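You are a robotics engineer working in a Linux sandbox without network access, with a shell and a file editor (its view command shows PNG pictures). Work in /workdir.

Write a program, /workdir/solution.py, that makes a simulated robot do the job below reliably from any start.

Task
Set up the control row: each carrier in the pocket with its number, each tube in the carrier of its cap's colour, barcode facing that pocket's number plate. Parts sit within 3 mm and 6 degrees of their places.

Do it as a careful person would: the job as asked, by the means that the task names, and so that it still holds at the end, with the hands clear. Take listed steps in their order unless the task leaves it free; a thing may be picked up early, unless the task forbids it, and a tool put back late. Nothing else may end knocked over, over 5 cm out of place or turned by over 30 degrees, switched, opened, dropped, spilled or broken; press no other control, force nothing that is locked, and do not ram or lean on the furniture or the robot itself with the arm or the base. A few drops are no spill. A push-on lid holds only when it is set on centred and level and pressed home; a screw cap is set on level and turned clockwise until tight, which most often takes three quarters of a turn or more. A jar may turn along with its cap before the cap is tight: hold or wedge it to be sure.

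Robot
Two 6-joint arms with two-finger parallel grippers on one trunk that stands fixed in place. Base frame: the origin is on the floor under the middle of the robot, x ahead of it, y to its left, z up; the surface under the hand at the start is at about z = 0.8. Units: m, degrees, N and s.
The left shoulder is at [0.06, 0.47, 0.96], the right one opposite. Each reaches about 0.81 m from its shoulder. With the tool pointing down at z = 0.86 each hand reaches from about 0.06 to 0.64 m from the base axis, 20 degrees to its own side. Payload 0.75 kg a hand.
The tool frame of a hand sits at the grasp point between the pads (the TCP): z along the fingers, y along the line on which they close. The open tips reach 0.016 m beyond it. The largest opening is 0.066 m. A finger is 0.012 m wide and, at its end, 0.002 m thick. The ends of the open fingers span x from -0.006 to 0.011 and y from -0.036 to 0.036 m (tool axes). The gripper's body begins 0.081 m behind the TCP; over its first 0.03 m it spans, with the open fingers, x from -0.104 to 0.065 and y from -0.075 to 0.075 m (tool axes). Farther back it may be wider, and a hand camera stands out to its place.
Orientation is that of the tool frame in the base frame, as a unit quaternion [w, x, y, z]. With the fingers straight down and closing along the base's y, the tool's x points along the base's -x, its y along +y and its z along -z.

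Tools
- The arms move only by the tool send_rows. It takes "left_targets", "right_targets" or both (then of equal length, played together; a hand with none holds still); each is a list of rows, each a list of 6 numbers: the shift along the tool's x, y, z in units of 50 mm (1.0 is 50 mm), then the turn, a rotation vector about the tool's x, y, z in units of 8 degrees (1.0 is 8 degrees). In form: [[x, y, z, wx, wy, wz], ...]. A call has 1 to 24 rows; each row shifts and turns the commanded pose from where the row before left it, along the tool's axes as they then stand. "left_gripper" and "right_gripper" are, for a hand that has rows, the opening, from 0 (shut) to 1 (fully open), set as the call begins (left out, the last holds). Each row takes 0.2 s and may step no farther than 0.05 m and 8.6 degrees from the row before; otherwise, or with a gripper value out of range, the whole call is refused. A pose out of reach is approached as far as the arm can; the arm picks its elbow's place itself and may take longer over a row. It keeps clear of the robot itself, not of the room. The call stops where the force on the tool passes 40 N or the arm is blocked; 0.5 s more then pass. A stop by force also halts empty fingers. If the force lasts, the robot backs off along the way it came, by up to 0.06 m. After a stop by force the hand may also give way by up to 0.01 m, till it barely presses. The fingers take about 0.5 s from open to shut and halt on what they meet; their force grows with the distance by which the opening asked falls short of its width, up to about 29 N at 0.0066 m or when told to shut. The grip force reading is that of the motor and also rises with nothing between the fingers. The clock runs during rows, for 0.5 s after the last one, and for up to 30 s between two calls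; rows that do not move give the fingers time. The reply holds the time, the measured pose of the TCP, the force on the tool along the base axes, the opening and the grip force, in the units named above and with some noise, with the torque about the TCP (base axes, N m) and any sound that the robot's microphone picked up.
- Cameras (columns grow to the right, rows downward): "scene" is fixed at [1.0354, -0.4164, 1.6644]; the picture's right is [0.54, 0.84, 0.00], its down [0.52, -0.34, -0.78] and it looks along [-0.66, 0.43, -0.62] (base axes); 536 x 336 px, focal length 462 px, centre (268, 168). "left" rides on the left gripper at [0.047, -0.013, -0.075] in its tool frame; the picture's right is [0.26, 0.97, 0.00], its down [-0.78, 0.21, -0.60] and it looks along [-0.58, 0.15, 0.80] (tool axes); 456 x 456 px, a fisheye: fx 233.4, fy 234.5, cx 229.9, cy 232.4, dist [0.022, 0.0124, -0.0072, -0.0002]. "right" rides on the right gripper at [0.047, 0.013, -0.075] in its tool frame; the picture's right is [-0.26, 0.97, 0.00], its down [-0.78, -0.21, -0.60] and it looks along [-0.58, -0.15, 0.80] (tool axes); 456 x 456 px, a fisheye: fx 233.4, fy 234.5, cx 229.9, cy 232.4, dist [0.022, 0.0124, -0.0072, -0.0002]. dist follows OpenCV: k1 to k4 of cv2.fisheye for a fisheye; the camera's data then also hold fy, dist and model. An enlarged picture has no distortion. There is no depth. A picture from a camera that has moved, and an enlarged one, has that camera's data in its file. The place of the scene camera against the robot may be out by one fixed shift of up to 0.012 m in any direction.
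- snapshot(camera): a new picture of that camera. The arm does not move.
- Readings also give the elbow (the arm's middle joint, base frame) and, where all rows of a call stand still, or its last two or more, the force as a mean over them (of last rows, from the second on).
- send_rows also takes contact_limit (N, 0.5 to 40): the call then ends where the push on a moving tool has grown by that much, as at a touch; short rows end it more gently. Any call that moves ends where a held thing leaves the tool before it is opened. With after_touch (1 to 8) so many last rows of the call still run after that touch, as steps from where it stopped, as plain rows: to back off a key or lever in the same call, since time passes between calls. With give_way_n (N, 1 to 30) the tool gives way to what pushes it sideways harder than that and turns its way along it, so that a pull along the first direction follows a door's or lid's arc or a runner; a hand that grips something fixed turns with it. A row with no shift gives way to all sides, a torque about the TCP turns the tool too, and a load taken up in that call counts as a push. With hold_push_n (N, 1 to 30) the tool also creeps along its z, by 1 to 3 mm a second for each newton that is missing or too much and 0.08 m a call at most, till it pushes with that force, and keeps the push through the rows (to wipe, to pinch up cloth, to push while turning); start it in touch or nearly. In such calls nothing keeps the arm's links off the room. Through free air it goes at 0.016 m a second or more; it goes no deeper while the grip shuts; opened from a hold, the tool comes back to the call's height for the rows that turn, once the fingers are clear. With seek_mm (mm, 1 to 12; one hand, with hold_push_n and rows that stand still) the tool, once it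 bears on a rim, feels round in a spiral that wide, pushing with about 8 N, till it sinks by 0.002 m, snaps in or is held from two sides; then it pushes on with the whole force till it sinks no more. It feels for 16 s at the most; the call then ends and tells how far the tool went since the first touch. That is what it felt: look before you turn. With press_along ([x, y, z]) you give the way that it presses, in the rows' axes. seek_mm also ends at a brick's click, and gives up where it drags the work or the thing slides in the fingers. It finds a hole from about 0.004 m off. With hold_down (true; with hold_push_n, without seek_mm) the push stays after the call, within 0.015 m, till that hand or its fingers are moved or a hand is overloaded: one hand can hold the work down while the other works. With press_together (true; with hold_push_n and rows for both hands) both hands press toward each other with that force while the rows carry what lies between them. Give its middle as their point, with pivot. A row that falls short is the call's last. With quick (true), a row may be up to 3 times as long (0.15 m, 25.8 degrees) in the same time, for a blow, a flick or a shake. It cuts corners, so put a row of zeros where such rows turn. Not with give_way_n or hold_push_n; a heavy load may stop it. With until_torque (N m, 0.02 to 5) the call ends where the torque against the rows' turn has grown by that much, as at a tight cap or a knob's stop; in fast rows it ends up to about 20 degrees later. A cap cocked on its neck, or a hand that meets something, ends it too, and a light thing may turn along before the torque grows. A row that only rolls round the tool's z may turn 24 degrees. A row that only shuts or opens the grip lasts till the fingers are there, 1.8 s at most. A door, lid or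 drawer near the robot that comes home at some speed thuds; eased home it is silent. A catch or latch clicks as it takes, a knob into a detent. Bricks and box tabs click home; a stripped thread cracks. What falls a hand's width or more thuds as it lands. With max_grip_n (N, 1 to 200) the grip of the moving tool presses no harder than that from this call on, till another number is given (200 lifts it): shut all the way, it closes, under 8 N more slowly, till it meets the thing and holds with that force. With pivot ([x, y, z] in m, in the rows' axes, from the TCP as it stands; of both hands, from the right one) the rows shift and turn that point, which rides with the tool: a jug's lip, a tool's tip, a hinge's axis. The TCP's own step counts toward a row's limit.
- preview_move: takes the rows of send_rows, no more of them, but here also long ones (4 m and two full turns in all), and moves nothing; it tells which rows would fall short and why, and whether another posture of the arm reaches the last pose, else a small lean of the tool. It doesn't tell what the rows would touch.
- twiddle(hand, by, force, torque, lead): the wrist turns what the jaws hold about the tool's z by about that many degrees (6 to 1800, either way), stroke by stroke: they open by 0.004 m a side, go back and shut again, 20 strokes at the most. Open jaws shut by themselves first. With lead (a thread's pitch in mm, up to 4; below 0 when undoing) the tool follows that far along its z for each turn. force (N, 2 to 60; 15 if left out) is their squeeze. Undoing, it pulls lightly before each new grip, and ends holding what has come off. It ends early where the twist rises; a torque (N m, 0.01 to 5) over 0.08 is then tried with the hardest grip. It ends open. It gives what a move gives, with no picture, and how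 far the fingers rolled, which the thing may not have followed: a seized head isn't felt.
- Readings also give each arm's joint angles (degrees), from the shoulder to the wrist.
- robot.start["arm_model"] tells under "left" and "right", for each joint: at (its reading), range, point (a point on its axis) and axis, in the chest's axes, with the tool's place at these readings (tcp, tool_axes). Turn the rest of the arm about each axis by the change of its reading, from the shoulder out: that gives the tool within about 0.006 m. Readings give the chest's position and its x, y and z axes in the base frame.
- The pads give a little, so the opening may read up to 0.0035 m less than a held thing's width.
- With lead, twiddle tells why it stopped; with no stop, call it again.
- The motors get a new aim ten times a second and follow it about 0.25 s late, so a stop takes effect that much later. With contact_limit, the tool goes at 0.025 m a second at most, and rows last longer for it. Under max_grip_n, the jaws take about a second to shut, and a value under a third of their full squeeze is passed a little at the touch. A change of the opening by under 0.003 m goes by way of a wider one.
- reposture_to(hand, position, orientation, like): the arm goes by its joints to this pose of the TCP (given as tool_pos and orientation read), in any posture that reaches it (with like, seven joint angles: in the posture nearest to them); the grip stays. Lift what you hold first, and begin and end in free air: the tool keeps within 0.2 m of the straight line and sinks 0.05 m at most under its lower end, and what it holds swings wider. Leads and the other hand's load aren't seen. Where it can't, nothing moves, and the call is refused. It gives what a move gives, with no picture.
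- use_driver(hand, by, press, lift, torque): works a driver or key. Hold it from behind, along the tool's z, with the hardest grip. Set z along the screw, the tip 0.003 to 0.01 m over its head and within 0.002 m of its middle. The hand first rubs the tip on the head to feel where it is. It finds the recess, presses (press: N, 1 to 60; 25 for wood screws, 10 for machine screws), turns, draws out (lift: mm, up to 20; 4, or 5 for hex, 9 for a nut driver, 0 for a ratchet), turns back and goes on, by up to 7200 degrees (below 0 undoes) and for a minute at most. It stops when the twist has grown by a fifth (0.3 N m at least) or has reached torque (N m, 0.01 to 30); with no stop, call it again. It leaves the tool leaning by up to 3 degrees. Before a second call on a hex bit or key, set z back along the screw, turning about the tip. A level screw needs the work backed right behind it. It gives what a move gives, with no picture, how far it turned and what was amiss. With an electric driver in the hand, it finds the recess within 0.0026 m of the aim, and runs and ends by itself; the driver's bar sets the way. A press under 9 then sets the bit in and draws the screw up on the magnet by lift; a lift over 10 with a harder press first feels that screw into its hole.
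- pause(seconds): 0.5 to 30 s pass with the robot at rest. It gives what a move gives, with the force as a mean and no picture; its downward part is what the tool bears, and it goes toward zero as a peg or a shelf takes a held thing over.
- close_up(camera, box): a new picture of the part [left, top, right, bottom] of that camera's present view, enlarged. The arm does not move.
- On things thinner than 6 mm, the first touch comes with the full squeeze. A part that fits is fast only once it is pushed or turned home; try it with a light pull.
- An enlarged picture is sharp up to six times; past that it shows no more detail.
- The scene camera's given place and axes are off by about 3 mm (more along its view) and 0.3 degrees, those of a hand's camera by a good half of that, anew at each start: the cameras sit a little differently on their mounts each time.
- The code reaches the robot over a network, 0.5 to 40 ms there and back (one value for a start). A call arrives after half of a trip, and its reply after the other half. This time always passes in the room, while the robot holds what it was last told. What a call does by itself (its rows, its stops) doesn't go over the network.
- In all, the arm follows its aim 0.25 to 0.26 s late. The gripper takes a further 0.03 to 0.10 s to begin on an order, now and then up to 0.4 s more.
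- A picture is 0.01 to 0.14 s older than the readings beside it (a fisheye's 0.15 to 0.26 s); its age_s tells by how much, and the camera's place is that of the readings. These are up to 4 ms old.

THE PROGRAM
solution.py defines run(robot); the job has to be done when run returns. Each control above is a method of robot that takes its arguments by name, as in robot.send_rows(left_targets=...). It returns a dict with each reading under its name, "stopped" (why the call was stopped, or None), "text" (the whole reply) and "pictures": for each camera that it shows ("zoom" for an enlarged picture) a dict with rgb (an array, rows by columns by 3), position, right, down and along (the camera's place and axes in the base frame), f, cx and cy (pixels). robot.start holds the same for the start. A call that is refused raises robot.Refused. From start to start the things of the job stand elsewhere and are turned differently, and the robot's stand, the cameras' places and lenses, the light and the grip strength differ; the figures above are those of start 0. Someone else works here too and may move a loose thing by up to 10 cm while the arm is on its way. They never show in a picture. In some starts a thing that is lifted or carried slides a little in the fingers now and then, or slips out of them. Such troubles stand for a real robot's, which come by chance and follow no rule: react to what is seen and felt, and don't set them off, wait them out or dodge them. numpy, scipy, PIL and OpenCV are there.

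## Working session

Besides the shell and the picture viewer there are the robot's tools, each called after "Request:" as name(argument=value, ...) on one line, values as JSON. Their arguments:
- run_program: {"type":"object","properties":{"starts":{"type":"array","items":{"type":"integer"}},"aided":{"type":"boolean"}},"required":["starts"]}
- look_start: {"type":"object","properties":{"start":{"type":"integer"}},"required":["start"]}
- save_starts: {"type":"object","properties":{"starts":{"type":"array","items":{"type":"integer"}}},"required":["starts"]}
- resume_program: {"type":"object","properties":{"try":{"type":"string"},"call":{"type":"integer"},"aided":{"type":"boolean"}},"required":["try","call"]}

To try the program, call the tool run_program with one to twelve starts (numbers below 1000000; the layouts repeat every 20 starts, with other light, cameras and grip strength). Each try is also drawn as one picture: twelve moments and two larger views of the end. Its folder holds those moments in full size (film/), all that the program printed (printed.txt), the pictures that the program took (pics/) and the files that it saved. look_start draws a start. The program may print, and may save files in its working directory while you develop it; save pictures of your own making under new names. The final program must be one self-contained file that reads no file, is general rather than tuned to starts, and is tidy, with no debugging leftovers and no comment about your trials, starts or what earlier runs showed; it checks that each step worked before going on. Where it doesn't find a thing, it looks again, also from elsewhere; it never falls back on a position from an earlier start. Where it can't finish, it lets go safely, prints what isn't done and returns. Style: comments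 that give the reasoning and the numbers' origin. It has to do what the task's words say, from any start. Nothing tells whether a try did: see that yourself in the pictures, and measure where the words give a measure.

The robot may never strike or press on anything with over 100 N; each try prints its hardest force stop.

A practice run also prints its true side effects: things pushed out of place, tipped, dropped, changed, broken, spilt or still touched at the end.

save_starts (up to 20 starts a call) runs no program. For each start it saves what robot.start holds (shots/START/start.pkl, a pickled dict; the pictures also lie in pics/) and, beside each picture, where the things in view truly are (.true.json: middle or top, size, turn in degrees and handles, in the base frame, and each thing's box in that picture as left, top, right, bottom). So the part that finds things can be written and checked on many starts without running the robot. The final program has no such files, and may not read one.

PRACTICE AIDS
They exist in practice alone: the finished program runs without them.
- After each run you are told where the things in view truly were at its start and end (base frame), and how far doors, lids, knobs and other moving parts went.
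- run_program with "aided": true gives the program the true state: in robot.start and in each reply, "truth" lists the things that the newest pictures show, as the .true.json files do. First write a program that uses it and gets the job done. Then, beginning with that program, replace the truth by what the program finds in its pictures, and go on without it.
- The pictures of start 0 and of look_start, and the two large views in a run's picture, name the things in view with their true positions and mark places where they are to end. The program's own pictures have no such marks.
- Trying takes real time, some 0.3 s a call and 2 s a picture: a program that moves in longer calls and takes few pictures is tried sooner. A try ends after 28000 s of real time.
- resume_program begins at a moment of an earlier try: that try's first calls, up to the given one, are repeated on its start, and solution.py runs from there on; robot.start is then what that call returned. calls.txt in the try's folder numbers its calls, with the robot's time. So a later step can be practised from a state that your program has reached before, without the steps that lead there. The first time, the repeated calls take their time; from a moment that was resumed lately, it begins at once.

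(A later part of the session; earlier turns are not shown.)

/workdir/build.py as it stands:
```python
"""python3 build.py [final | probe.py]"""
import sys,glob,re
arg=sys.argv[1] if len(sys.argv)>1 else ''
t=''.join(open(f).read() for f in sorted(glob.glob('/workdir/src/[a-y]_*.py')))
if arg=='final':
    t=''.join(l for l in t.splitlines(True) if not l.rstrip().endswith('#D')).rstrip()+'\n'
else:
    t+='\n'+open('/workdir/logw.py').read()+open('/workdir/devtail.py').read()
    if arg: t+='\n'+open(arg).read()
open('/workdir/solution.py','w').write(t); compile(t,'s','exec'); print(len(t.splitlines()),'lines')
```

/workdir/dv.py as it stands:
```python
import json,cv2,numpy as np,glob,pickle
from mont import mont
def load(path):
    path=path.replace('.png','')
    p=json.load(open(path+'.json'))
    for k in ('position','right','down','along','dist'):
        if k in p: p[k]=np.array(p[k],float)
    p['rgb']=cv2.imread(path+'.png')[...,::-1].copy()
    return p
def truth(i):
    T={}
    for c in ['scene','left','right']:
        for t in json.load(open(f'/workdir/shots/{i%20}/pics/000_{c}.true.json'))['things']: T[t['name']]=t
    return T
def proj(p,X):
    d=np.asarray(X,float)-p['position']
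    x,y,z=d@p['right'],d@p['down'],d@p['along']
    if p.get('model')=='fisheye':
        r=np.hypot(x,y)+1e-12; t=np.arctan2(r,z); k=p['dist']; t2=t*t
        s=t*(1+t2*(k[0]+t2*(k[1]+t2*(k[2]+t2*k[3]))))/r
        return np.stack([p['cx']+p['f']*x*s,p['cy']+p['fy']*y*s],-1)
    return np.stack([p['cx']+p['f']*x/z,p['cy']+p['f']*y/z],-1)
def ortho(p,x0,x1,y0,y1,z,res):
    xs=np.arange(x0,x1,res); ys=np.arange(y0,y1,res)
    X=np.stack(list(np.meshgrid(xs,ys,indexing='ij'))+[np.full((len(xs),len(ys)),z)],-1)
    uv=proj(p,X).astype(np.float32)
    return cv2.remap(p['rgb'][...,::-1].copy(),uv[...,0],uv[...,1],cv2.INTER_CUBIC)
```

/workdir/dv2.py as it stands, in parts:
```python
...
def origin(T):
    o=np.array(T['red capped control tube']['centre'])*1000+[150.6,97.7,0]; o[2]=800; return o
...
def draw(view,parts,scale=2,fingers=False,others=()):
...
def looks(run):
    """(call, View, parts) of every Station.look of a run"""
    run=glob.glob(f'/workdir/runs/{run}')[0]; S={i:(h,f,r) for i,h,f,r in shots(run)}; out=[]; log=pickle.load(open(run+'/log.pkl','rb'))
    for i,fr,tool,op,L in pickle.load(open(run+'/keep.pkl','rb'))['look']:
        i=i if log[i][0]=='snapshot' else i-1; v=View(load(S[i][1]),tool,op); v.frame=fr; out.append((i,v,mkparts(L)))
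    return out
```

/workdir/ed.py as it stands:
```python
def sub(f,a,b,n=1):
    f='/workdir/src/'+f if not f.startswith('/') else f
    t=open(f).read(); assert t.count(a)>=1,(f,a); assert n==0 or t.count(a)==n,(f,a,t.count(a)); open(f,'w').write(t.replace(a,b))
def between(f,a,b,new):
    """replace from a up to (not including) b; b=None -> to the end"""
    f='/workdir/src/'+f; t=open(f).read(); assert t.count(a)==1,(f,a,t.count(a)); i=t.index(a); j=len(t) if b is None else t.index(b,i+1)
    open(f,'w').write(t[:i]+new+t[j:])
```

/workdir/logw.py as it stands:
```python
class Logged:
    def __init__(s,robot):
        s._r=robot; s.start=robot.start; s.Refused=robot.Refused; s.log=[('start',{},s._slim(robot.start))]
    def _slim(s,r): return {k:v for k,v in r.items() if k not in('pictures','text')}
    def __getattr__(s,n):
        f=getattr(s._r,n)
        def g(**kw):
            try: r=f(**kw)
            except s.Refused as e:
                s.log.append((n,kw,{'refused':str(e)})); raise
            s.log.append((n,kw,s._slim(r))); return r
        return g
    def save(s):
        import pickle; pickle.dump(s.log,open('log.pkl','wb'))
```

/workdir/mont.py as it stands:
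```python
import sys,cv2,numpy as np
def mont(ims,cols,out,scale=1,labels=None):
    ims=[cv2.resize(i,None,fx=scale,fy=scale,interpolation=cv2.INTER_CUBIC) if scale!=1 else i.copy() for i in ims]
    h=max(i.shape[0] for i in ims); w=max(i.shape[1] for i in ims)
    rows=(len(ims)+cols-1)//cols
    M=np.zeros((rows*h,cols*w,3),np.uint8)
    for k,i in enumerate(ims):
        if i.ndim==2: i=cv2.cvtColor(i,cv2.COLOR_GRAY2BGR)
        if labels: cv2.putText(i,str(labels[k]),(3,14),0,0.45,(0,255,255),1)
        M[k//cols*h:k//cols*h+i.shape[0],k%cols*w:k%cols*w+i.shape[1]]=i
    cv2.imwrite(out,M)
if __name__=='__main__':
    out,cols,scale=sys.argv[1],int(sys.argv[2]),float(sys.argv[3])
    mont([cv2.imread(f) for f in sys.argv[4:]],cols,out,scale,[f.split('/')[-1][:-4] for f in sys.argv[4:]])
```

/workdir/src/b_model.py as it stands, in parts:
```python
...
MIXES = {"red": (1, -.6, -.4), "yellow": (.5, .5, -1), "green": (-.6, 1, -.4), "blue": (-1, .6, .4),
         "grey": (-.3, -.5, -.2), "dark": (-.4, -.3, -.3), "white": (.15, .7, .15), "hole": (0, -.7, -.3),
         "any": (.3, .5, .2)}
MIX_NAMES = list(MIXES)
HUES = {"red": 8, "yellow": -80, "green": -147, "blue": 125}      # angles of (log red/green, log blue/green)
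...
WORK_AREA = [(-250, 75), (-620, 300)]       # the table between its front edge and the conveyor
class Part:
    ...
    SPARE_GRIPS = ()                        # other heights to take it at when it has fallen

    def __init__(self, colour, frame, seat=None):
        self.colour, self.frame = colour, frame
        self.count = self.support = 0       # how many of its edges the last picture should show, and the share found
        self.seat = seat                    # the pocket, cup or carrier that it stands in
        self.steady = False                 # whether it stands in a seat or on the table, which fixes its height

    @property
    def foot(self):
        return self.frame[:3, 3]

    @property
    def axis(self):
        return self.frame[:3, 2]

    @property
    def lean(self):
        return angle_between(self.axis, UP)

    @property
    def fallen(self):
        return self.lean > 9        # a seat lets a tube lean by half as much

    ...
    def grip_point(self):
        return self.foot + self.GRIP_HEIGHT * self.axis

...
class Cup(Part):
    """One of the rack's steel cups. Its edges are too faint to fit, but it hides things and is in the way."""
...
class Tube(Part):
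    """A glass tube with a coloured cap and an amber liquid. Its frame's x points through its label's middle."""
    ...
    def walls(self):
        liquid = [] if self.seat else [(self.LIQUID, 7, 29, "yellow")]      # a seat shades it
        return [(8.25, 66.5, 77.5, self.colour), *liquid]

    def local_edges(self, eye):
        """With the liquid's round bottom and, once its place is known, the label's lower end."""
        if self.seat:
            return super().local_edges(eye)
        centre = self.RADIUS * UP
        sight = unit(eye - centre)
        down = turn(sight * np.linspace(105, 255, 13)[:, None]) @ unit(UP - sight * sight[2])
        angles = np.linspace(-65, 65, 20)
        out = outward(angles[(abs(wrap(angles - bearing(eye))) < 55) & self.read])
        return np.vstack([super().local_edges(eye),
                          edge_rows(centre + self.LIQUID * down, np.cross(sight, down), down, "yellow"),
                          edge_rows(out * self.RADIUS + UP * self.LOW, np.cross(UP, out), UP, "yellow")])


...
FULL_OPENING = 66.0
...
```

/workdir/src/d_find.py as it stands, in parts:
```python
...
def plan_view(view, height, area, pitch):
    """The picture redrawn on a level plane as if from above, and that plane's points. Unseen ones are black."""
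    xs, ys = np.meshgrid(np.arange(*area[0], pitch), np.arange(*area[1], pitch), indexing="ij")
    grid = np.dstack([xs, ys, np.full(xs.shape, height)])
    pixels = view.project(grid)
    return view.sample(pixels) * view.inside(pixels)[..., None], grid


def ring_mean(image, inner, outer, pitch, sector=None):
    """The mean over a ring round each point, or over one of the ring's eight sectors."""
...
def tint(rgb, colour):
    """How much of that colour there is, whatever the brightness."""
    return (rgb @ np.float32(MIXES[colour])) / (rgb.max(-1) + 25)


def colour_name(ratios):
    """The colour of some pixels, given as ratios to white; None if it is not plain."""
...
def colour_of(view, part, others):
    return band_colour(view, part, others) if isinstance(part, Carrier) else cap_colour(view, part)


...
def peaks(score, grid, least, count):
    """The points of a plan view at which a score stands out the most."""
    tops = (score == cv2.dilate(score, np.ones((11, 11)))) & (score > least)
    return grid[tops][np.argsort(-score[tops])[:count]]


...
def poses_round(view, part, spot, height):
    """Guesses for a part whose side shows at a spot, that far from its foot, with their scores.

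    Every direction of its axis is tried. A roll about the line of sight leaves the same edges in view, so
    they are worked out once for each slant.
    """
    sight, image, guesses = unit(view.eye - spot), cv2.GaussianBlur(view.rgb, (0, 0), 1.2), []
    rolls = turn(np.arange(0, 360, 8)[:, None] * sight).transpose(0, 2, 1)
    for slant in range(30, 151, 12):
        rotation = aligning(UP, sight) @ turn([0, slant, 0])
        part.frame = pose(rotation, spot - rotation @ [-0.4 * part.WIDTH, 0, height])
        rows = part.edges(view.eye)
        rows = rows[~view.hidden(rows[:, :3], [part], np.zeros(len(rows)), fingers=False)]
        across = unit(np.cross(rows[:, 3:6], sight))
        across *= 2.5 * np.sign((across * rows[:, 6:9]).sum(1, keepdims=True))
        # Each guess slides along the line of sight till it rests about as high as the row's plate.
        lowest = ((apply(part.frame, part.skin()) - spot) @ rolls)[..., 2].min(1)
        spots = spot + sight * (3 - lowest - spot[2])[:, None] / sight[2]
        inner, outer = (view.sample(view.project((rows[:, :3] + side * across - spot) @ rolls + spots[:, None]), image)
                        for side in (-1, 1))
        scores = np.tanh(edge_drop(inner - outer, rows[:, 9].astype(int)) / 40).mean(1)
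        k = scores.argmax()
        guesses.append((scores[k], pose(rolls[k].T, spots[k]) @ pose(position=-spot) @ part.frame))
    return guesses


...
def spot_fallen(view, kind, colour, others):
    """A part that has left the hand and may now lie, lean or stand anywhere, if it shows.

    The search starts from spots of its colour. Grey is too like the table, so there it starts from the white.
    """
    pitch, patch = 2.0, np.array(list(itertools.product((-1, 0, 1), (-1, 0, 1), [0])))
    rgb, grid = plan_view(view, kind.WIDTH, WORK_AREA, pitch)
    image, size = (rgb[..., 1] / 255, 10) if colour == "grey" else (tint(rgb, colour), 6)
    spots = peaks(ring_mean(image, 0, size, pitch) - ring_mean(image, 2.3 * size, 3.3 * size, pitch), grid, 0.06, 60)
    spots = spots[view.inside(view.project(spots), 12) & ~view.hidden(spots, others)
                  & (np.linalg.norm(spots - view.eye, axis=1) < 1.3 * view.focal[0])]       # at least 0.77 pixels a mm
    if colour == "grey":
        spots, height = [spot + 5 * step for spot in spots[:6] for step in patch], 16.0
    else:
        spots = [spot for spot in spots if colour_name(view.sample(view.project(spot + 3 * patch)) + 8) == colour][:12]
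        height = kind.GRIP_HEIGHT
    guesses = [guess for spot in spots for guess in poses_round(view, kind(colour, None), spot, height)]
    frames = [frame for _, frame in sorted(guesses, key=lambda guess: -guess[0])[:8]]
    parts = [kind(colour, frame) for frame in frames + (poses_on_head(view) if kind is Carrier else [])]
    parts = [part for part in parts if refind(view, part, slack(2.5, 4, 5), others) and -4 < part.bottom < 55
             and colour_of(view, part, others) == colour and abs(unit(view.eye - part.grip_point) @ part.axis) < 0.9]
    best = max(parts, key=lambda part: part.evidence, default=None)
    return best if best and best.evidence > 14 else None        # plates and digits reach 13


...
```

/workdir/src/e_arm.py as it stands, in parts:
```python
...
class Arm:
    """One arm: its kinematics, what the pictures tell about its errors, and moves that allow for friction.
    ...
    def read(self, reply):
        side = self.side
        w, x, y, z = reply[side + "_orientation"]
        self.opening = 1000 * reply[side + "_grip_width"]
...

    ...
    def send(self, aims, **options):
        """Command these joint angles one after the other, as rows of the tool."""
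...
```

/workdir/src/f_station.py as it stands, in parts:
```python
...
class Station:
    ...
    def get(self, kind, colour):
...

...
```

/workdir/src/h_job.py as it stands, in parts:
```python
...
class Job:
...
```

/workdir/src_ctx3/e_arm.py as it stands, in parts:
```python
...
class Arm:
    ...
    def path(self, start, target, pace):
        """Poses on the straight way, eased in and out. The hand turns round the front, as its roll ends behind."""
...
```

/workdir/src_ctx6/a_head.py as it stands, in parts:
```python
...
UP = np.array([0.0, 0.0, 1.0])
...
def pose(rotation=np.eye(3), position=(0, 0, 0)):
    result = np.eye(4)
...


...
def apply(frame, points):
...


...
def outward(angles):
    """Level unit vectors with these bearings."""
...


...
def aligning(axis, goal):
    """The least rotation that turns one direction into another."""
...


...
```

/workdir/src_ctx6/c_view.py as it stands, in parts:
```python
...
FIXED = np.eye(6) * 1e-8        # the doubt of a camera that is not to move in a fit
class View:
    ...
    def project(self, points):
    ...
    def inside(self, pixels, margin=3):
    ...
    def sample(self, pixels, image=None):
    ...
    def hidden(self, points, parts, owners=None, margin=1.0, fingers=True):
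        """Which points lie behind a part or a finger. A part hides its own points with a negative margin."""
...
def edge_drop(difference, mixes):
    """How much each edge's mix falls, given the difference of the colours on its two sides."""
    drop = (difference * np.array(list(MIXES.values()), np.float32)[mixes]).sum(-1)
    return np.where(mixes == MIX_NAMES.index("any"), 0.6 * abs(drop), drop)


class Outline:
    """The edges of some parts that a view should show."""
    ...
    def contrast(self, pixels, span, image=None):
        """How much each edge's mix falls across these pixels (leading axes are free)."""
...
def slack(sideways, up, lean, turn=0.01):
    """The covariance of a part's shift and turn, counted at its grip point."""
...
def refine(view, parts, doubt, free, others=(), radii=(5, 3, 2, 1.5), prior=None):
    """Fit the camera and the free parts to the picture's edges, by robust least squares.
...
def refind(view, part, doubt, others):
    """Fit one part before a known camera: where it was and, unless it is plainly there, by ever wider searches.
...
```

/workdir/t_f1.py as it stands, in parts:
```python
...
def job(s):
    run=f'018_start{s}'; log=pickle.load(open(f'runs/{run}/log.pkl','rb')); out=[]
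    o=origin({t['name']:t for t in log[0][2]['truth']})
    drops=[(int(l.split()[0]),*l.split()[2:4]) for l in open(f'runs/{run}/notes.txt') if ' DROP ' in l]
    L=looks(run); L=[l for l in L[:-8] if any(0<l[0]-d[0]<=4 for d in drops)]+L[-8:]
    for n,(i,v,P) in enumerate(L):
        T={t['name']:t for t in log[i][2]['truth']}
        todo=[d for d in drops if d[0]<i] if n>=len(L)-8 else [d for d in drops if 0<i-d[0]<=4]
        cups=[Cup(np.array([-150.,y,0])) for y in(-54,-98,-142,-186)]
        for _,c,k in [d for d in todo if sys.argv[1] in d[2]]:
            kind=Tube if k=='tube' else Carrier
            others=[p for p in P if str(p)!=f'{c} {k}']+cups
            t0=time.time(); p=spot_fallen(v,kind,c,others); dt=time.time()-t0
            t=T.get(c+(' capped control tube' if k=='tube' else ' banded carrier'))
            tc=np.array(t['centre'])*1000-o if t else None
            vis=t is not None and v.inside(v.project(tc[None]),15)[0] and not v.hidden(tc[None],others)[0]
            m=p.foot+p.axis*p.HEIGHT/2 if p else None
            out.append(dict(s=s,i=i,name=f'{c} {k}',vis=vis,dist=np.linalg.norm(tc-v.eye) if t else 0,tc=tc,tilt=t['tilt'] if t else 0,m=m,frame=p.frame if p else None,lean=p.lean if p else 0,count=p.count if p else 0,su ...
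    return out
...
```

```bash
cd /workdir; cat > t_f3.py <<'EOF'
"""Fallen-tube detection: cached views with a fallen tube in them (positive), each also searched for a colour that is not lying (negative)."""
exec(open('/workdir/dv2.py').read())
import multiprocessing as mp, os
CUP=[Cup(np.array([-150.,y,0])) for y in(-54,-98,-142,-186)]
def collect():
    out=[]
    for run in sorted(glob.glob('runs/018_*')+glob.glob('runs/019_*')+glob.glob('runs/022_*')+glob.glob('runs/027_*')):
        log=pickle.load(open(run+'/log.pkl','rb'))
        if 'truth' not in log[0][2]: continue
        o=origin({t['name']:t for t in log[0][2]['truth']}); per={}
        for i,v,P in looks(run.split('/')[1]):
            for t in log[i][2].get('truth',[]):
                if 'control tube' in t['name'] and t['tilt']>30:
                    tc=np.array(t['centre'])*1000-o; c=t['name'].split()[0]
                    others=[p for p in P if str(p)!=f'{c} tube']+CUP
                    pts=tc+np.array([[0,0,0],[30,0,0],[-30,0,0],[0,30,0],[0,-30,0.]])
                    if tc[2]<30 and v.opening>22 and 130<np.linalg.norm(tc-v.eye)<290 and v.inside(v.project(pts),15).all() and v.hidden(pts,others).sum()<=1 and not v.hidden(pts[:1],others)[0]:
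                        per.setdefault((c,*np.round(tc/15)),[]).append((run[5:],i,v,others,c,tc))
        for k,l in per.items(): out+=l[::max(1,len(l)//4)][:4]
    for r in out: r[2].rgb=r[2].rgb.astype(np.uint8)
    return out
if not os.path.exists('/tmp/f3.pkl'): pickle.dump(collect(),open('/tmp/f3.pkl','wb'))
D=pickle.load(open('/tmp/f3.pkl','rb'))
for r in D: r[2].rgb=r[2].rgb.astype(np.float32)
def job(k):
    run,i,v,others,c,tc=D[k]; p=spot_fallen(v,Tube,c,others)
    res='-' if p is None else f"{p.evidence:.0f}" if np.linalg.norm(p.foot+40*p.axis-tc)<10 else f"X{p.evidence:.0f}"
    c2=[x for x in HUES if x!=c][k%3]; q=spot_fallen(v,Tube,c2,others) if any(str(o)==f'{c2} tube' for o in others) else None
    return f"{run[-7:]}{c[0]}{tc.round().astype(int)[:2]}",res,q and f"{c2}{q.evidence:.0f}@{q.grip_point.round()}"
if __name__=='__main__':
    R=mp.Pool(2).map(job,range(len(D))); G={}
    for key,res,_ in R: G.setdefault(key[:8],[]).append(res)
    print(' | '.join(k+' '+' '.join(v) for k,v in G.items()))
    print('found',sum(r[1][0] not in '-X' for r in R),'wrong',sum(r[1][0]=='X' for r in R),'of',len(R),'false',[r[2] for r in R if r[2]])
EOF
export OMP_NUM_THREADS=1; time timeout 570 python3 t_f3.py
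```

```text
_start0b 21 20 - - - X20 - | _start0y 17 - - - | _start0g 19 18 - - | _start0r - - - - | start11r - - - | start11b - 15 - - | start11y - 21 | start12r 16 28 30 | start12b - 26 - | start15y - - 23 | start15b - - - 18 | start15g 27 - 23 27 | start16b 21 - - - - - - - - | start16r 21 - 20 20 | start16g 23 - 27 24 | _start8r X20 - 14 | _start8y - 21 24 | _start8g - 21 26 29 | start12y - 30 23 27 16 | start18g 16 16 - 16 30 24 | art1021g 23 24 25 | art1022r - - - -
found 41 wrong 2 of 90 false []
real	2m7.258s
user	3m1.483s
sys	0m16.146s
```

```bash
cd /workdir; cat > e1.py <<'EOF'
from ed import *
sub('b_model.py','''        return [(8.25, 66.5, 77.5, self.colour), *liquid]''','''        glass = [(self.RADIUS, 32, 62, "any")] if self.fallen else []       # the liquid may lie on the yellow plate
        return [(8.25, 66.5, 77.5, self.colour), *liquid, *glass]''')
EOF
python3 e1.py; export OMP_NUM_THREADS=1; time timeout 570 python3 t_f3.py
cat > t_f4.py <<'EOF'
exec(open('/workdir/t_f3.py').read().split("def job")[0])
ims=[]
for k in eval(sys.argv[1]):
    run,i,v,others,c,tc=D[k]; p=spot_fallen(v,Tube,c,others)
    Z=2; im=draw(v,[p] if p else [],Z,others=others); u=(v.project(tc)*Z).astype(int)
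    im=np.pad(im,((100,100),(100,100),(0,0)))[u[1]:u[1]+200,u[0]:u[0]+200].copy(); cv2.putText(im,f'{k} {c} {run[-7:]}',(3,14),0,.45,(255,255,255)); ims.append(im)
ims+=[np.zeros_like(ims[0])]*(-len(ims)%8)
cv2.imwrite('v/a.png',np.vstack([np.hstack(ims[k:k+8]) for k in range(0,len(ims),8)]))
EOF
```

```text
_start0b 22 18 - - 26 16 X20 | _start0y 20 20 19 - | _start0g 17 - X20 X14 | _start0r - - - - | start11r - - - | start11b - - - - | start11y 17 32 | start12r - 41 26 | start12b - 25 - | start15y - 20 35 | start15b - - - - | start15g 19 - 29 21 | start16b 22 - - - - - - - - | start16r 27 - 26 24 | start16g 31 - 23 25 | _start8r X17 - 15 | _start8y - 25 30 | _start8g - - 19 16 | start12y 23 22 20 25 - | start18g 20 28 - 26 21 21 | art1021g 22 - 37 | art1022r - - - -
found 41 wrong 4 of 90 false []
real	1m44.512s
user	3m6.717s
sys	0m8.612s
```

```bash
cd /workdir; export OMP_NUM_THREADS=1; python3 t_f4.py "[2,3,10,12,15,16,17,19,20,22,23,24,28,31,34,37,38,39,42,46,47,49,51,53,55,61,66,86,87,88,89,84]"
```

```text
(no output)
```

View /workdir/v/a.png

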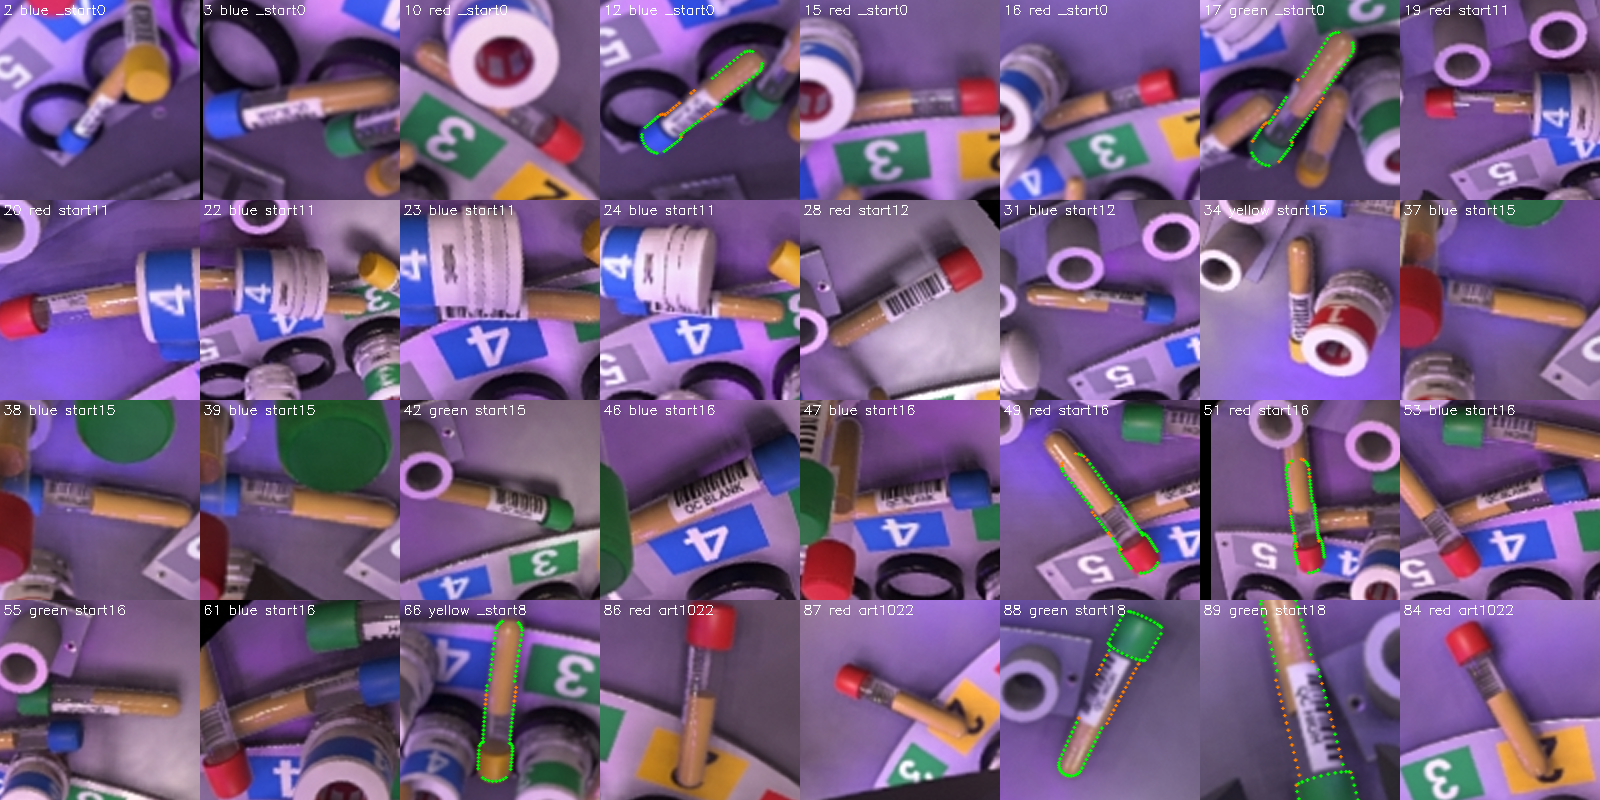

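```bash
cd /workdir; cat > t_f5.py <<'EOF'
exec(open('/workdir/t_f3.py').read().split("def job")[0])
for k in eval(sys.argv[1]):
    run,i,view,others,colour,tc=D[k]; kind=Tube
    pitch, patch = 2.0, np.array(list(itertools.product((-1, 0, 1), (-1, 0, 1), [0])))
    rgb, grid = plan_view(view, kind.WIDTH, WORK_AREA, pitch)
    image, size = (tint(rgb, colour), 6)
    spots = peaks(ring_mean(image, 0, size, pitch) - ring_mean(image, 2.3 * size, 3.3 * size, pitch), grid, 0.06, 60)
    near=lambda S:[s for s in S if 22<np.hypot(*(s-tc)[:2])<46]
    a=len(near(spots))
    spots = spots[view.inside(view.project(spots), 12) & ~view.hidden(spots, others) & (np.linalg.norm(spots - view.eye, axis=1) < 1.3 * view.focal[0])]
    b=len(near(spots))
    spots = [spot for spot in spots if colour_name(view.sample(view.project(spot + 3 * patch)) + 8) == colour][:12]
    c=len(near(spots))
    G=sorted([g for spot in spots for g in poses_round(view, kind(colour, None), spot, 73)],key=lambda g:-g[0])
    out=[]
    for n,(s,f) in enumerate(G):
        e=np.linalg.norm(f[:3,3]+40*f[:3,2]-tc)
        if e<14 and len(out)<3:
            p=Tube(colour,f); ok=refind(view,p,slack(2.5,4,5),others)
            out.append(f"#{n} s{s:.2f} e{e:.0f}>{np.linalg.norm(p.foot+40*p.axis-tc):.0f} {p.count}/{p.support:.2f} b{p.bottom:.0f} {colour_of(view,p,others)}")
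    print(k,colour,a,b,c,len(spots),f'top {G[0][0]:.2f}' if G else '',' | '.join(out))
EOF
export OMP_NUM_THREADS=1; python3 t_f5.py "[3,15,16,19,28,31,42,46,47,53,55,84,86,87]"
```

```text
3 blue 3 3 0 2 top 0.60 
15 red 5 4 3 7 top 0.64 #0 s0.64 e7>8 70/0.80 b-7 red | #1 s0.63 e5>13 80/0.79 b-15 red | #4 s0.60 e11>11 79/0.77 b-13 red
16 red 4 3 1 3 top 0.65 #5 s0.58 e6>12 91/0.57 b-13 red | #19 s0.51 e10>4 84/0.63 b-6 red
19 red 3 3 3 4 top 0.58 #1 s0.58 e4>4 93/0.42 b3 red | #4 s0.55 e7>7 93/0.42 b3 red | #6 s0.49 e8>9 86/0.53 b-6 red
28 red 2 2 1 3 top 0.59 #0 s0.59 e7>10 85/0.79 b-8 red | #1 s0.59 e4>2 94/0.67 b-1 red | #2 s0.56 e14>9 84/0.71 b-12 red
31 blue 1 1 1 5 top 0.68 #0 s0.68 e6>3 71/0.58 b1 blue | #1 s0.67 e13>9 78/0.56 b-0 blue | #2 s0.66 e9>2 74/0.59 b-2 blue
42 green 3 3 2 3 top 0.65 
46 blue 2 2 1 4 top 0.51 #6 s0.50 e7>7 81/0.73 b-6 blue
47 blue 4 3 1 3 top 0.56 #16 s0.48 e5>10 88/0.59 b-7 blue | #17 s0.47 e10>9 93/0.52 b-1 blue
53 blue 6 6 3 4 top 0.74 #17 s0.51 e10>10 97/0.41 b3 blue | #22 s0.50 e12>10 96/0.73 b-14 blue
55 green 1 1 1 3 top 0.69 #10 s0.53 e8>10 70/0.79 b-0 green | #12 s0.52 e7>5 69/0.78 b0 green
84 red 4 4 2 8 top 0.64 #0 s0.64 e12>12 83/0.40 b3 red | #1 s0.63 e5>5 85/0.41 b3 red | #8 s0.57 e3>3 93/0.38 b3 red
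86 red 3 3 1 8 top 0.60 #0 s0.60 e11>11 97/0.45 b3 red | #2 s0.56 e6>6 97/0.39 b3 red | #25 s0.43 e13>13 96/0.43 b3 red
87 red 3 2 1 3 top 0.67 #0 s0.67 e3>12 85/0.64 b-8 red | #2 s0.65 e13>13 83/0.59 b4 red | #3 s0.65 e7>6 83/0.65 b-5 red
```

```bash
cd /workdir; cat > t_f6.py <<'EOF'
exec(open('/workdir/t_f3.py').read().split("def job")[0])
ims=[]
for k in eval(sys.argv[1]):
    run,i,view,others,colour,tc=D[k]; best=None
    for a in range(0,360,6):
        p=Tube(colour,pose(aligning(UP,outward(a)),tc-40*outward(a))); o=Outline(view,[p],others)
        s=np.tanh(o.contrast(o.pixels,2.5)/40).sum()
        if best is None or s>best[0]: best=(s,p)
    p=best[1]; refine(view,[p],FIXED,{p:slack(2.5,.3,3,4)},others)
    print(k,p.foot+40*p.axis-tc,p.count,round(p.support,2))
    Z=int(round(3.6*np.linalg.norm(view.eye-tc)/200)); im=draw(view,[p],Z,others=others); u=(view.project(tc)*Z).astype(int)
    im=np.pad(im,((190,190),(190,190),(0,0)))[u[1]:u[1]+380,u[0]:u[0]+380].copy(); cv2.putText(im,f'{k}',(3,14),0,.45,(255,255,255)); ims.append(im)
cv2.imwrite('v/a.png',np.vstack([np.hstack(ims[k:k+4]) for k in range(0,len(ims),4)]))
EOF
export OMP_NUM_THREADS=1; python3 t_f6.py "[15,28,31,42,47,55,84,86]"
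```

```text
15 [2.8  0.65 0.71] 68 0.74
28 [ 0.44  0.33 -1.03] 86 0.69
31 [ 0.03 -0.51 -0.77] 70 0.54
42 [ 0.18  0.01 -0.7 ] 73 0.93
47 [ 0.44 -1.11 -0.54] 82 0.7
55 [-0.71 -0.81 -0.38] 70 0.86
84 [ 0.46 -0.69 -0.62] 87 0.56
86 [ 0.04 -0.21  0.39] 96 0.56
```

View /workdir/v/a.png

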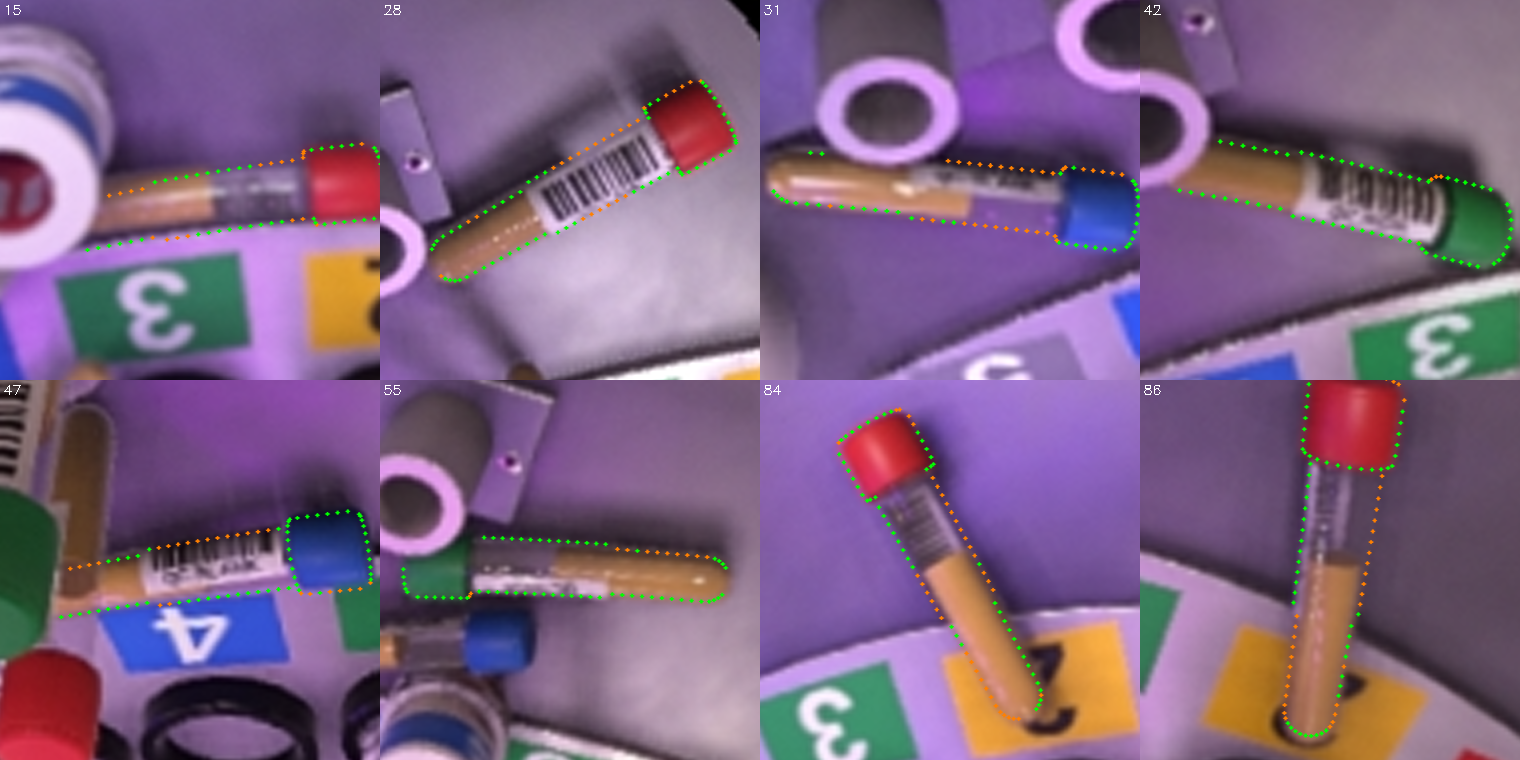

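```bash
cd /workdir; cat > e1.py <<'EOF'
from ed import *
sub('b_model.py','''        glass = [(self.RADIUS, 32, 62, "any")] if self.fallen else []       # the liquid may lie on the yellow plate
        return [(8.25, 66.5, 77.5, self.colour), *liquid, *glass]''','''        return [(8.25, 66.5, 77.5, self.colour), *liquid]''')
sub('b_model.py','''    @property
    def walls(self):
        liquid = [] if self.seat else [(self.LIQUID, 7, 29, "yellow")]      # a seat shades it''','''    @property
    def liquid(self):
        """The liquid's mix. A fallen tube may lie on the yellow plate, which is yellower still."""
        return "amber" if self.fallen else "yellow"

    @property
    def walls(self):
        liquid = [] if self.seat else [(self.LIQUID, 7, 29, self.liquid)]       # a seat shades it''')
sub('b_model.py','np.cross(sight, down), down, "yellow"),','np.cross(sight, down), down, self.liquid),')
sub('b_model.py','''         "any": (.3, .5, .2)}
MIX_NAMES = list(MIXES)''','''         "any": (.3, .5, .2), "amber": (.5, .5, -1)}
MIX_NAMES = list(MIXES)
EITHER_WAY = MIX_NAMES.index("any")     # from this mix on, a feature may be darker as well''')
sub('c_view.py','mixes == MIX_NAMES.index("any")','mixes >= EITHER_WAY')
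EOF
python3 e1.py; export OMP_NUM_THREADS=1; python3 t_f3.py; sed -i 's/if refind(view, part, slack(2.5, 4, 5), others) and -4/if refind(view, part, slack(2.5, 1.5, 5), others) and -4/' src/d_find.py; python3 t_f3.py
```

```text
_start0b 21 X17 - - - X20 - | _start0y - - - - | _start0g 17 19 - - | _start0r - - - - | start11r - - - | start11b - - - - | start11y - 18 | start12r 16 26 30 | start12b - 27 - | start15y - - 24 | start15b - - - - | start15g 16 - 23 - | start16b 22 - - - - - - - - | start16r 21 - 21 18 | start16g 23 - 27 24 | _start8r - - - | _start8y - 23 24 | _start8g 23 21 25 29 | start12y 29 29 21 18 - | start18g 17 - - - 29 27 | art1021g 23 - 23 | art1022r - - 18 15
found 35 wrong 2 of 90 false []
_start0b 19 X16 - - - 18 - | _start0y - 14 - - | _start0g 18 20 - - | _start0r - - - - | start11r - - - | start11b - - - - | start11y - 20 | start12r 22 28 29 | start12b - 26 19 | start15y - - 16 | start15b - - - - | start15g 19 - 21 - | start16b 22 - - - - - - - - | start16r 21 - 20 18 | start16g 23 - 27 22 | _start8r - - - | _start8y - 21 24 | _start8g 20 19 24 29 | start12y 30 30 20 20 - | start18g 17 - - - 30 24 | art1021g 22 21 22 | art1022r - - 15 16
found 39 wrong 1 of 90 false []
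```

```bash
cd /workdir; cat > e1.py <<'EOF'
from ed import *
sub('b_model.py','"amber": (.5, .5, -1)}','"amber": (.8, .8, -1.6)}')
sub('d_find.py','''        k = scores.argmax()
''','''        if isinstance(part, Tube):      # it has few edges, so the liquid's colour counts as well
            liquid = apply(part.frame, np.linspace(6, 28, 6)[:, None] * UP)
            amber = tint(view.sample(view.project((liquid - spot) @ rolls + spots[:, None]), image), "yellow")
            scores += 0.4 * np.clip(amber / 0.15, 0, 1).mean(1)
        k = scores.argmax()
''')
EOF
python3 e1.py; export OMP_NUM_THREADS=1; python3 t_f3.py;  python3 t_f5.py "[3,15,16,19,28,31,42,46,47,53,55,84,86,87]" | cut -c1-170
```

```text
_start0b 20 X18 - - - X20 X14 | _start0y 15 14 - - | _start0g 16 20 - - | _start0r - - - - | start11r - - - | start11b - 16 - - | start11y - 19 | start12r 19 29 - | start12b - 27 19 | start15y - - X17 | start15b - - - 16 | start15g 27 - 22 - | start16b 22 - - - - - - - - | start16r 21 - 21 20 | start16g 23 - 27 27 | _start8r - - - | _start8y - 20 24 | _start8g 26 20 27 29 | start12y - 29 22 27 22 | start18g 16 16 - 17 30 18 | art1021g 23 19 23 | art1022r 22 - 16 16
found 42 wrong 4 of 90 false []
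3 blue 3 3 0 2 top 1.04 
15 red 5 4 3 7 top 1.20 #31 s0.85 e5>14 52/0.87 b-16 red
16 red 4 3 1 3 top 1.22 #5 s1.12 e6>12 62/0.76 b-14 red | #14 s0.97 e10>11 60/0.78 b-10 red
19 red 3 3 3 4 top 1.05 #2 s0.87 e3>1 62/0.65 b4 red | #6 s0.83 e5>4 56/0.61 b-2 red | #7 s0.81 e5>5 62/0.50 b3 red
28 red 2 2 1 3 top 1.11 #0 s1.11 e4>4 66/0.77 b0 red | #1 s1.10 e7>8 57/0.91 b-7 red | #3 s1.03 e14>4 56/0.75 b-9 red
31 blue 1 1 1 5 top 1.21 #0 s1.21 e6>3 45/0.82 b-2 blue | #1 s1.19 e9>3 48/0.83 b-1 blue | #2 s1.19 e13>3 52/0.77 b-4 blue
42 green 3 3 2 3 top 1.17 
46 blue 2 2 1 4 top 0.92 #0 s0.92 e7>11 54/0.85 b-9 blue | #1 s0.86 e10>8 46/0.65 b4 blue
47 blue 4 3 1 3 top 1.00 #6 s0.91 e5>10 60/0.72 b-8 blue | #9 s0.85 e10>10 67/0.43 b3 blue | #12 s0.81 e12>3 52/0.83 b0 blue
53 blue 6 6 3 4 top 1.24 #11 s0.95 e6>8 68/0.72 b-6 blue | #14 s0.94 e12>5 68/0.68 b-9 blue
55 green 1 1 1 3 top 1.18 #15 s0.90 e8>11 42/0.64 b0 green | #19 s0.87 e7>5 41/0.63 b0 green
84 red 4 4 2 8 top 1.21 #0 s1.21 e11>5 56/0.91 b-10 red | #2 s1.20 e4>8 57/0.93 b-8 red | #6 s1.14 e4>5 66/0.79 b6 red
86 red 3 3 1 8 top 1.21 #0 s1.21 e10>6 68/0.81 b1 red | #1 s1.19 e3>6 68/0.81 b2 red | #2 s1.10 e7>3 69/0.81 b1 red
87 red 3 2 1 3 top 1.25 #0 s1.25 e3>11 57/0.82 b-8 red | #1 s1.24 e13>10 68/0.63 b-1 red | #2 s1.24 e13>2 54/0.81 b-3 red
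```

```bash
cd /workdir; sed -i 's/slack(2.5, 1.5, 5), others) and -4/slack(2.5, 2.5, 5), others) and -4/' src/d_find.py; sed -i 's/score=p.score if p else 0,//' t_f1.py; export OMP_NUM_THREADS=1; python3 t_f3.py | tail -1; python3 t_f1.py carrier | cut -c1-200
for d in runs/0{1[0-9],2[0-9]}_*; do [ -f $d/notes.txt ] && ! grep -q " DROP " $d/notes.txt && grep -HE "TROUBLE.*(left the tool|slipped out)" $d/notes.txt | cut -c1-110; done
```

```text
found 43 wrong 4 of 90 false []
time 3.1225831221651146
0 blueC [-101  -18   23] 0 - 91/85(1,1) 86/66(1,1) 91/67(3,3) - - 87/82(1,1) 88/86(2,3)
0 greyC [-82 -52  20] 100 - - - -
8 greyC [-40 -81  28] 0 93/73(1,1) - - - - -
8 yellowC [-125  178   18] 95 - - - 86/98(3,2)
11 blueC [-93 -57  18] 94 77/101(2,4) 77/98(7,-2) - 83/95(3,3) - -
11 greyC [  2 -80  38] 0 - - - 95/73(1,0) 95/74(3,0)
12 greenC [ -93 -177   18] 95 - - -
12 greyC [  19 -124   29] 74 86/79(3,-0) - - 81/83(5,-1)
15 greyC [-106  153   18] 95 - - - 84/85(1,0) 78/83(1,-1)
15 redC [-379  613 -782] 95 
16 blueC [-70 -34  27] 18 79/115(1,-0) 72/118(2,-1) 80/119(2,1) 83/113(3,1) 84/114(1,0) 74/115(1,0)
16 greyC [-76 105  23] 0 - - - -
runs/013_start2/notes.txt:57 TROUBLE the left arm was stopped: stopped in row 1 (left hand): the held thing le
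runs/017_start5/notes.txt:41 TROUBLE the red carrier slipped out of the fingers
runs/017_start5/notes.txt:58 TROUBLE the yellow carrier slipped out of the fingers
runs/021_start1002/notes.txt:316 TROUBLE the left arm was stopped: stopped in row 2 (left hand): the held thin
runs/021_start1002/notes.txt:656 TROUBLE the left arm was stopped: stopped in row 11 (left hand): the held thi
runs/025_start1003/notes.txt:127 TROUBLE the right arm did not get there (stopped in row 7 (right hand): the h
runs/025_start1010/notes.txt:82 TROUBLE the right arm did not get there (stopped in row 11 (right hand): the h
```

```bash
cd /workdir; cat > t_s1.py <<'EOF'
exec(open('/workdir/dv2.py').read())
for run,call in [('013_start2',57),('017_start5',41),('017_start5',58),('021_start1002',316),('021_start1002',656),('025_start1003',127),('025_start1010',82)]:
    log=pickle.load(open(f'runs/{run}/log.pkl','rb'))
    if 'truth' not in log[0][2]: print(run,'no truth'); continue
    o=origin({t['name']:t for t in log[0][2]['truth']})
    N=open(f'runs/{run}/notes.txt').read().splitlines(); pl=[l for l in N if ' PLAN ' in l and int(l.split()[0])<call]
    print(run,call,pl[-1][:110] if pl else '')
    if not pl: continue
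    c,k,side=pl[-1].split()[2:5]; name=c+(' banded carrier' if k=='carrier' else ' capped control tube'); last=None
    for i in range(call-5,call+8):
        n,kw,r=log[i]; t=[t for t in r.get('truth',[]) if t['name']==name]
        s=f"   {i} {n[:8]} rows {len(kw.get(side+'_targets',[]))} "+(f"tcp {(np.array(r[side+'_tool_pos'])*1000-o).round()} w {r[side+'_grip_width']*1000:.1f} {str(r['stopped'])[:18]} " if side+'_tool_pos' in r else '')
        tt=t and f"part {(np.array(t[0]['centre'])*1000-o).round()} tilt {t[0]['tilt']}"
        if (tt and tt!=last and i<call+8) or call-2<=i<=call and n=='send_rows': print(s,tt or '')
        last=tt or last
EOF
python3 t_s1.py
```

```text
013_start2 57 41 PLAN red carrier left red pocket [ 12.0 116.0   4.3] cost 0.11 tilt 16 -50 -45
   52 send_row rows 2 tcp [-183.   39.   45.] w 46.1 None  part [-185.   38.   23.] tilt 0
   53 send_row rows 3 tcp [-183.   38.   46.] w 31.2 None  part [-186.   37.   24.] tilt 0
   54 send_row rows 3 tcp [-183.   40.   59.] w 31.2 None  part [-185.   39.   37.] tilt 0
   56 send_row rows 4 tcp [-183.   39.  110.] w 0.0 None  part [-341.   40. -727.] tilt 136
   57 send_row rows 11 tcp [-181.   39.  111.] w 0.0 stopped in row 1 (  part [-321.   36. -736.] tilt 95
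017_start5 41 
017_start5 58 
021_start1002 no truth
021_start1002 no truth
025_start1003 127 113 PLAN grey carrier right grey pocket [  12.0 -116.0    4.3] [0.00 0.00 1.00] cost 2.12 h 35.00 tilt 12 55 3
   122 send_row rows 2 tcp [ -63. -169.   43.] w 45.8 None  part [ -66. -164.   23.] tilt 0
   124 send_row rows 4 tcp [ -64. -171.   56.] w 31.3 None  part [ -67. -165.   36.] tilt 0
   126 send_row rows 7 tcp [  13. -122.   70.] w 0.1 stopped in row 7 (  part [ -37. -247.   18.] tilt 95
   127 repostur rows 0 tcp [   8. -127.   71.] w 0.1 None  part [ -42. -305.   18.] tilt 95
   128 send_row rows 3 tcp [   9. -126.   71.] w 13.2 None  part [ -55. -344.   18.] tilt 95
025_start1010 82 67 PLAN red carrier right red pocket [ 12.0 116.0   4.3] [0.00 0.00 1.00] cost 5.23 h 35.00 tilt 42 55 50
   77 send_row rows 2 tcp [ -77. -193.   40.] w 45.5 None  part [ -63. -196.   23.] tilt 0
   78 send_row rows 3 tcp [ -77. -193.   40.] w 31.0 None  part [ -65. -195.   23.] tilt 1
   79 send_row rows 3 tcp [ -78. -194.   53.] w 31.0 None  part [ -67. -196.   36.] tilt 1
   81 send_row rows 18 tcp [-10. -31.  98.] w 0.0 stopped in row 11   part [-104.  -54.   23.] tilt 180
```

```bash
cd /workdir; grep -l "max_grip_n" *.py src*/*.py; python3 - <<'EOF'
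import pickle
for run,a,b,side in (('025_start1003',122,128,'right'),('025_start1010',77,83,'right'),('013_start2',52,57,'left')):
    log=pickle.load(open(f'runs/{run}/log.pkl','rb'))
    for i in range(a,b):
        n,kw,r=log[i]
        if side+'_grip_force' in r: print(run[-5:],i,n,r['time_s'],r[side+'_grip_force'],r[side+'_grip_width'],[ (k,v) for k,v in r.items() if 'sound' in k or 'heard' in k],(r['stopped'] or '')[:70])
EOF
```

```text
t1003 122 send_rows 156.4 0.1 0.0458 [] 
t1003 123 send_rows 157.7 20.8 0.0313 [] 
t1003 124 send_rows 159.1 21.2 0.0313 [] 
t1003 126 send_rows 162.8 16.6 0.0001 [] stopped in row 7 (right hand): the held thing left the tool; the comma
t1003 127 reposture_to 163.6 16.8 0.0001 [] 
t1010 77 send_rows 119.0 0.1 0.0455 [] 
t1010 78 send_rows 120.3 33.5 0.031 [] 
t1010 79 send_rows 121.4 33.2 0.031 [] 
t1010 81 send_rows 127.1 25.8 0.0 [] stopped in row 11 (right hand): the held thing left the tool; the comm
t1010 82 reposture_to 127.9 25.7 0.0 [] 
tart2 52 send_rows 70.8 0.0 0.0461 [] 
tart2 53 send_rows 72.2 33.4 0.0312 [] 
tart2 54 send_rows 73.3 32.8 0.0312 [] 
tart2 56 send_rows 75.4 24.6 0.0 [('heard', 'thud')] 
```

```bash
cd /workdir; cat > p11.py <<'EOF'
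FORCE=10
def probe(robot):
    def set_jaws(self, opening):
        self.shut = opening == 0
        self.send([self.aim] * 3, max_grip_n=FORCE, **{self.side + "_gripper": float(np.clip(opening / FULL_OPENING, 0, 1))})
    Arm.set_jaws=set_jaws
    Job(robot).run()
EOF
python3 build.py p11.py
```

```text
2083 lines
```

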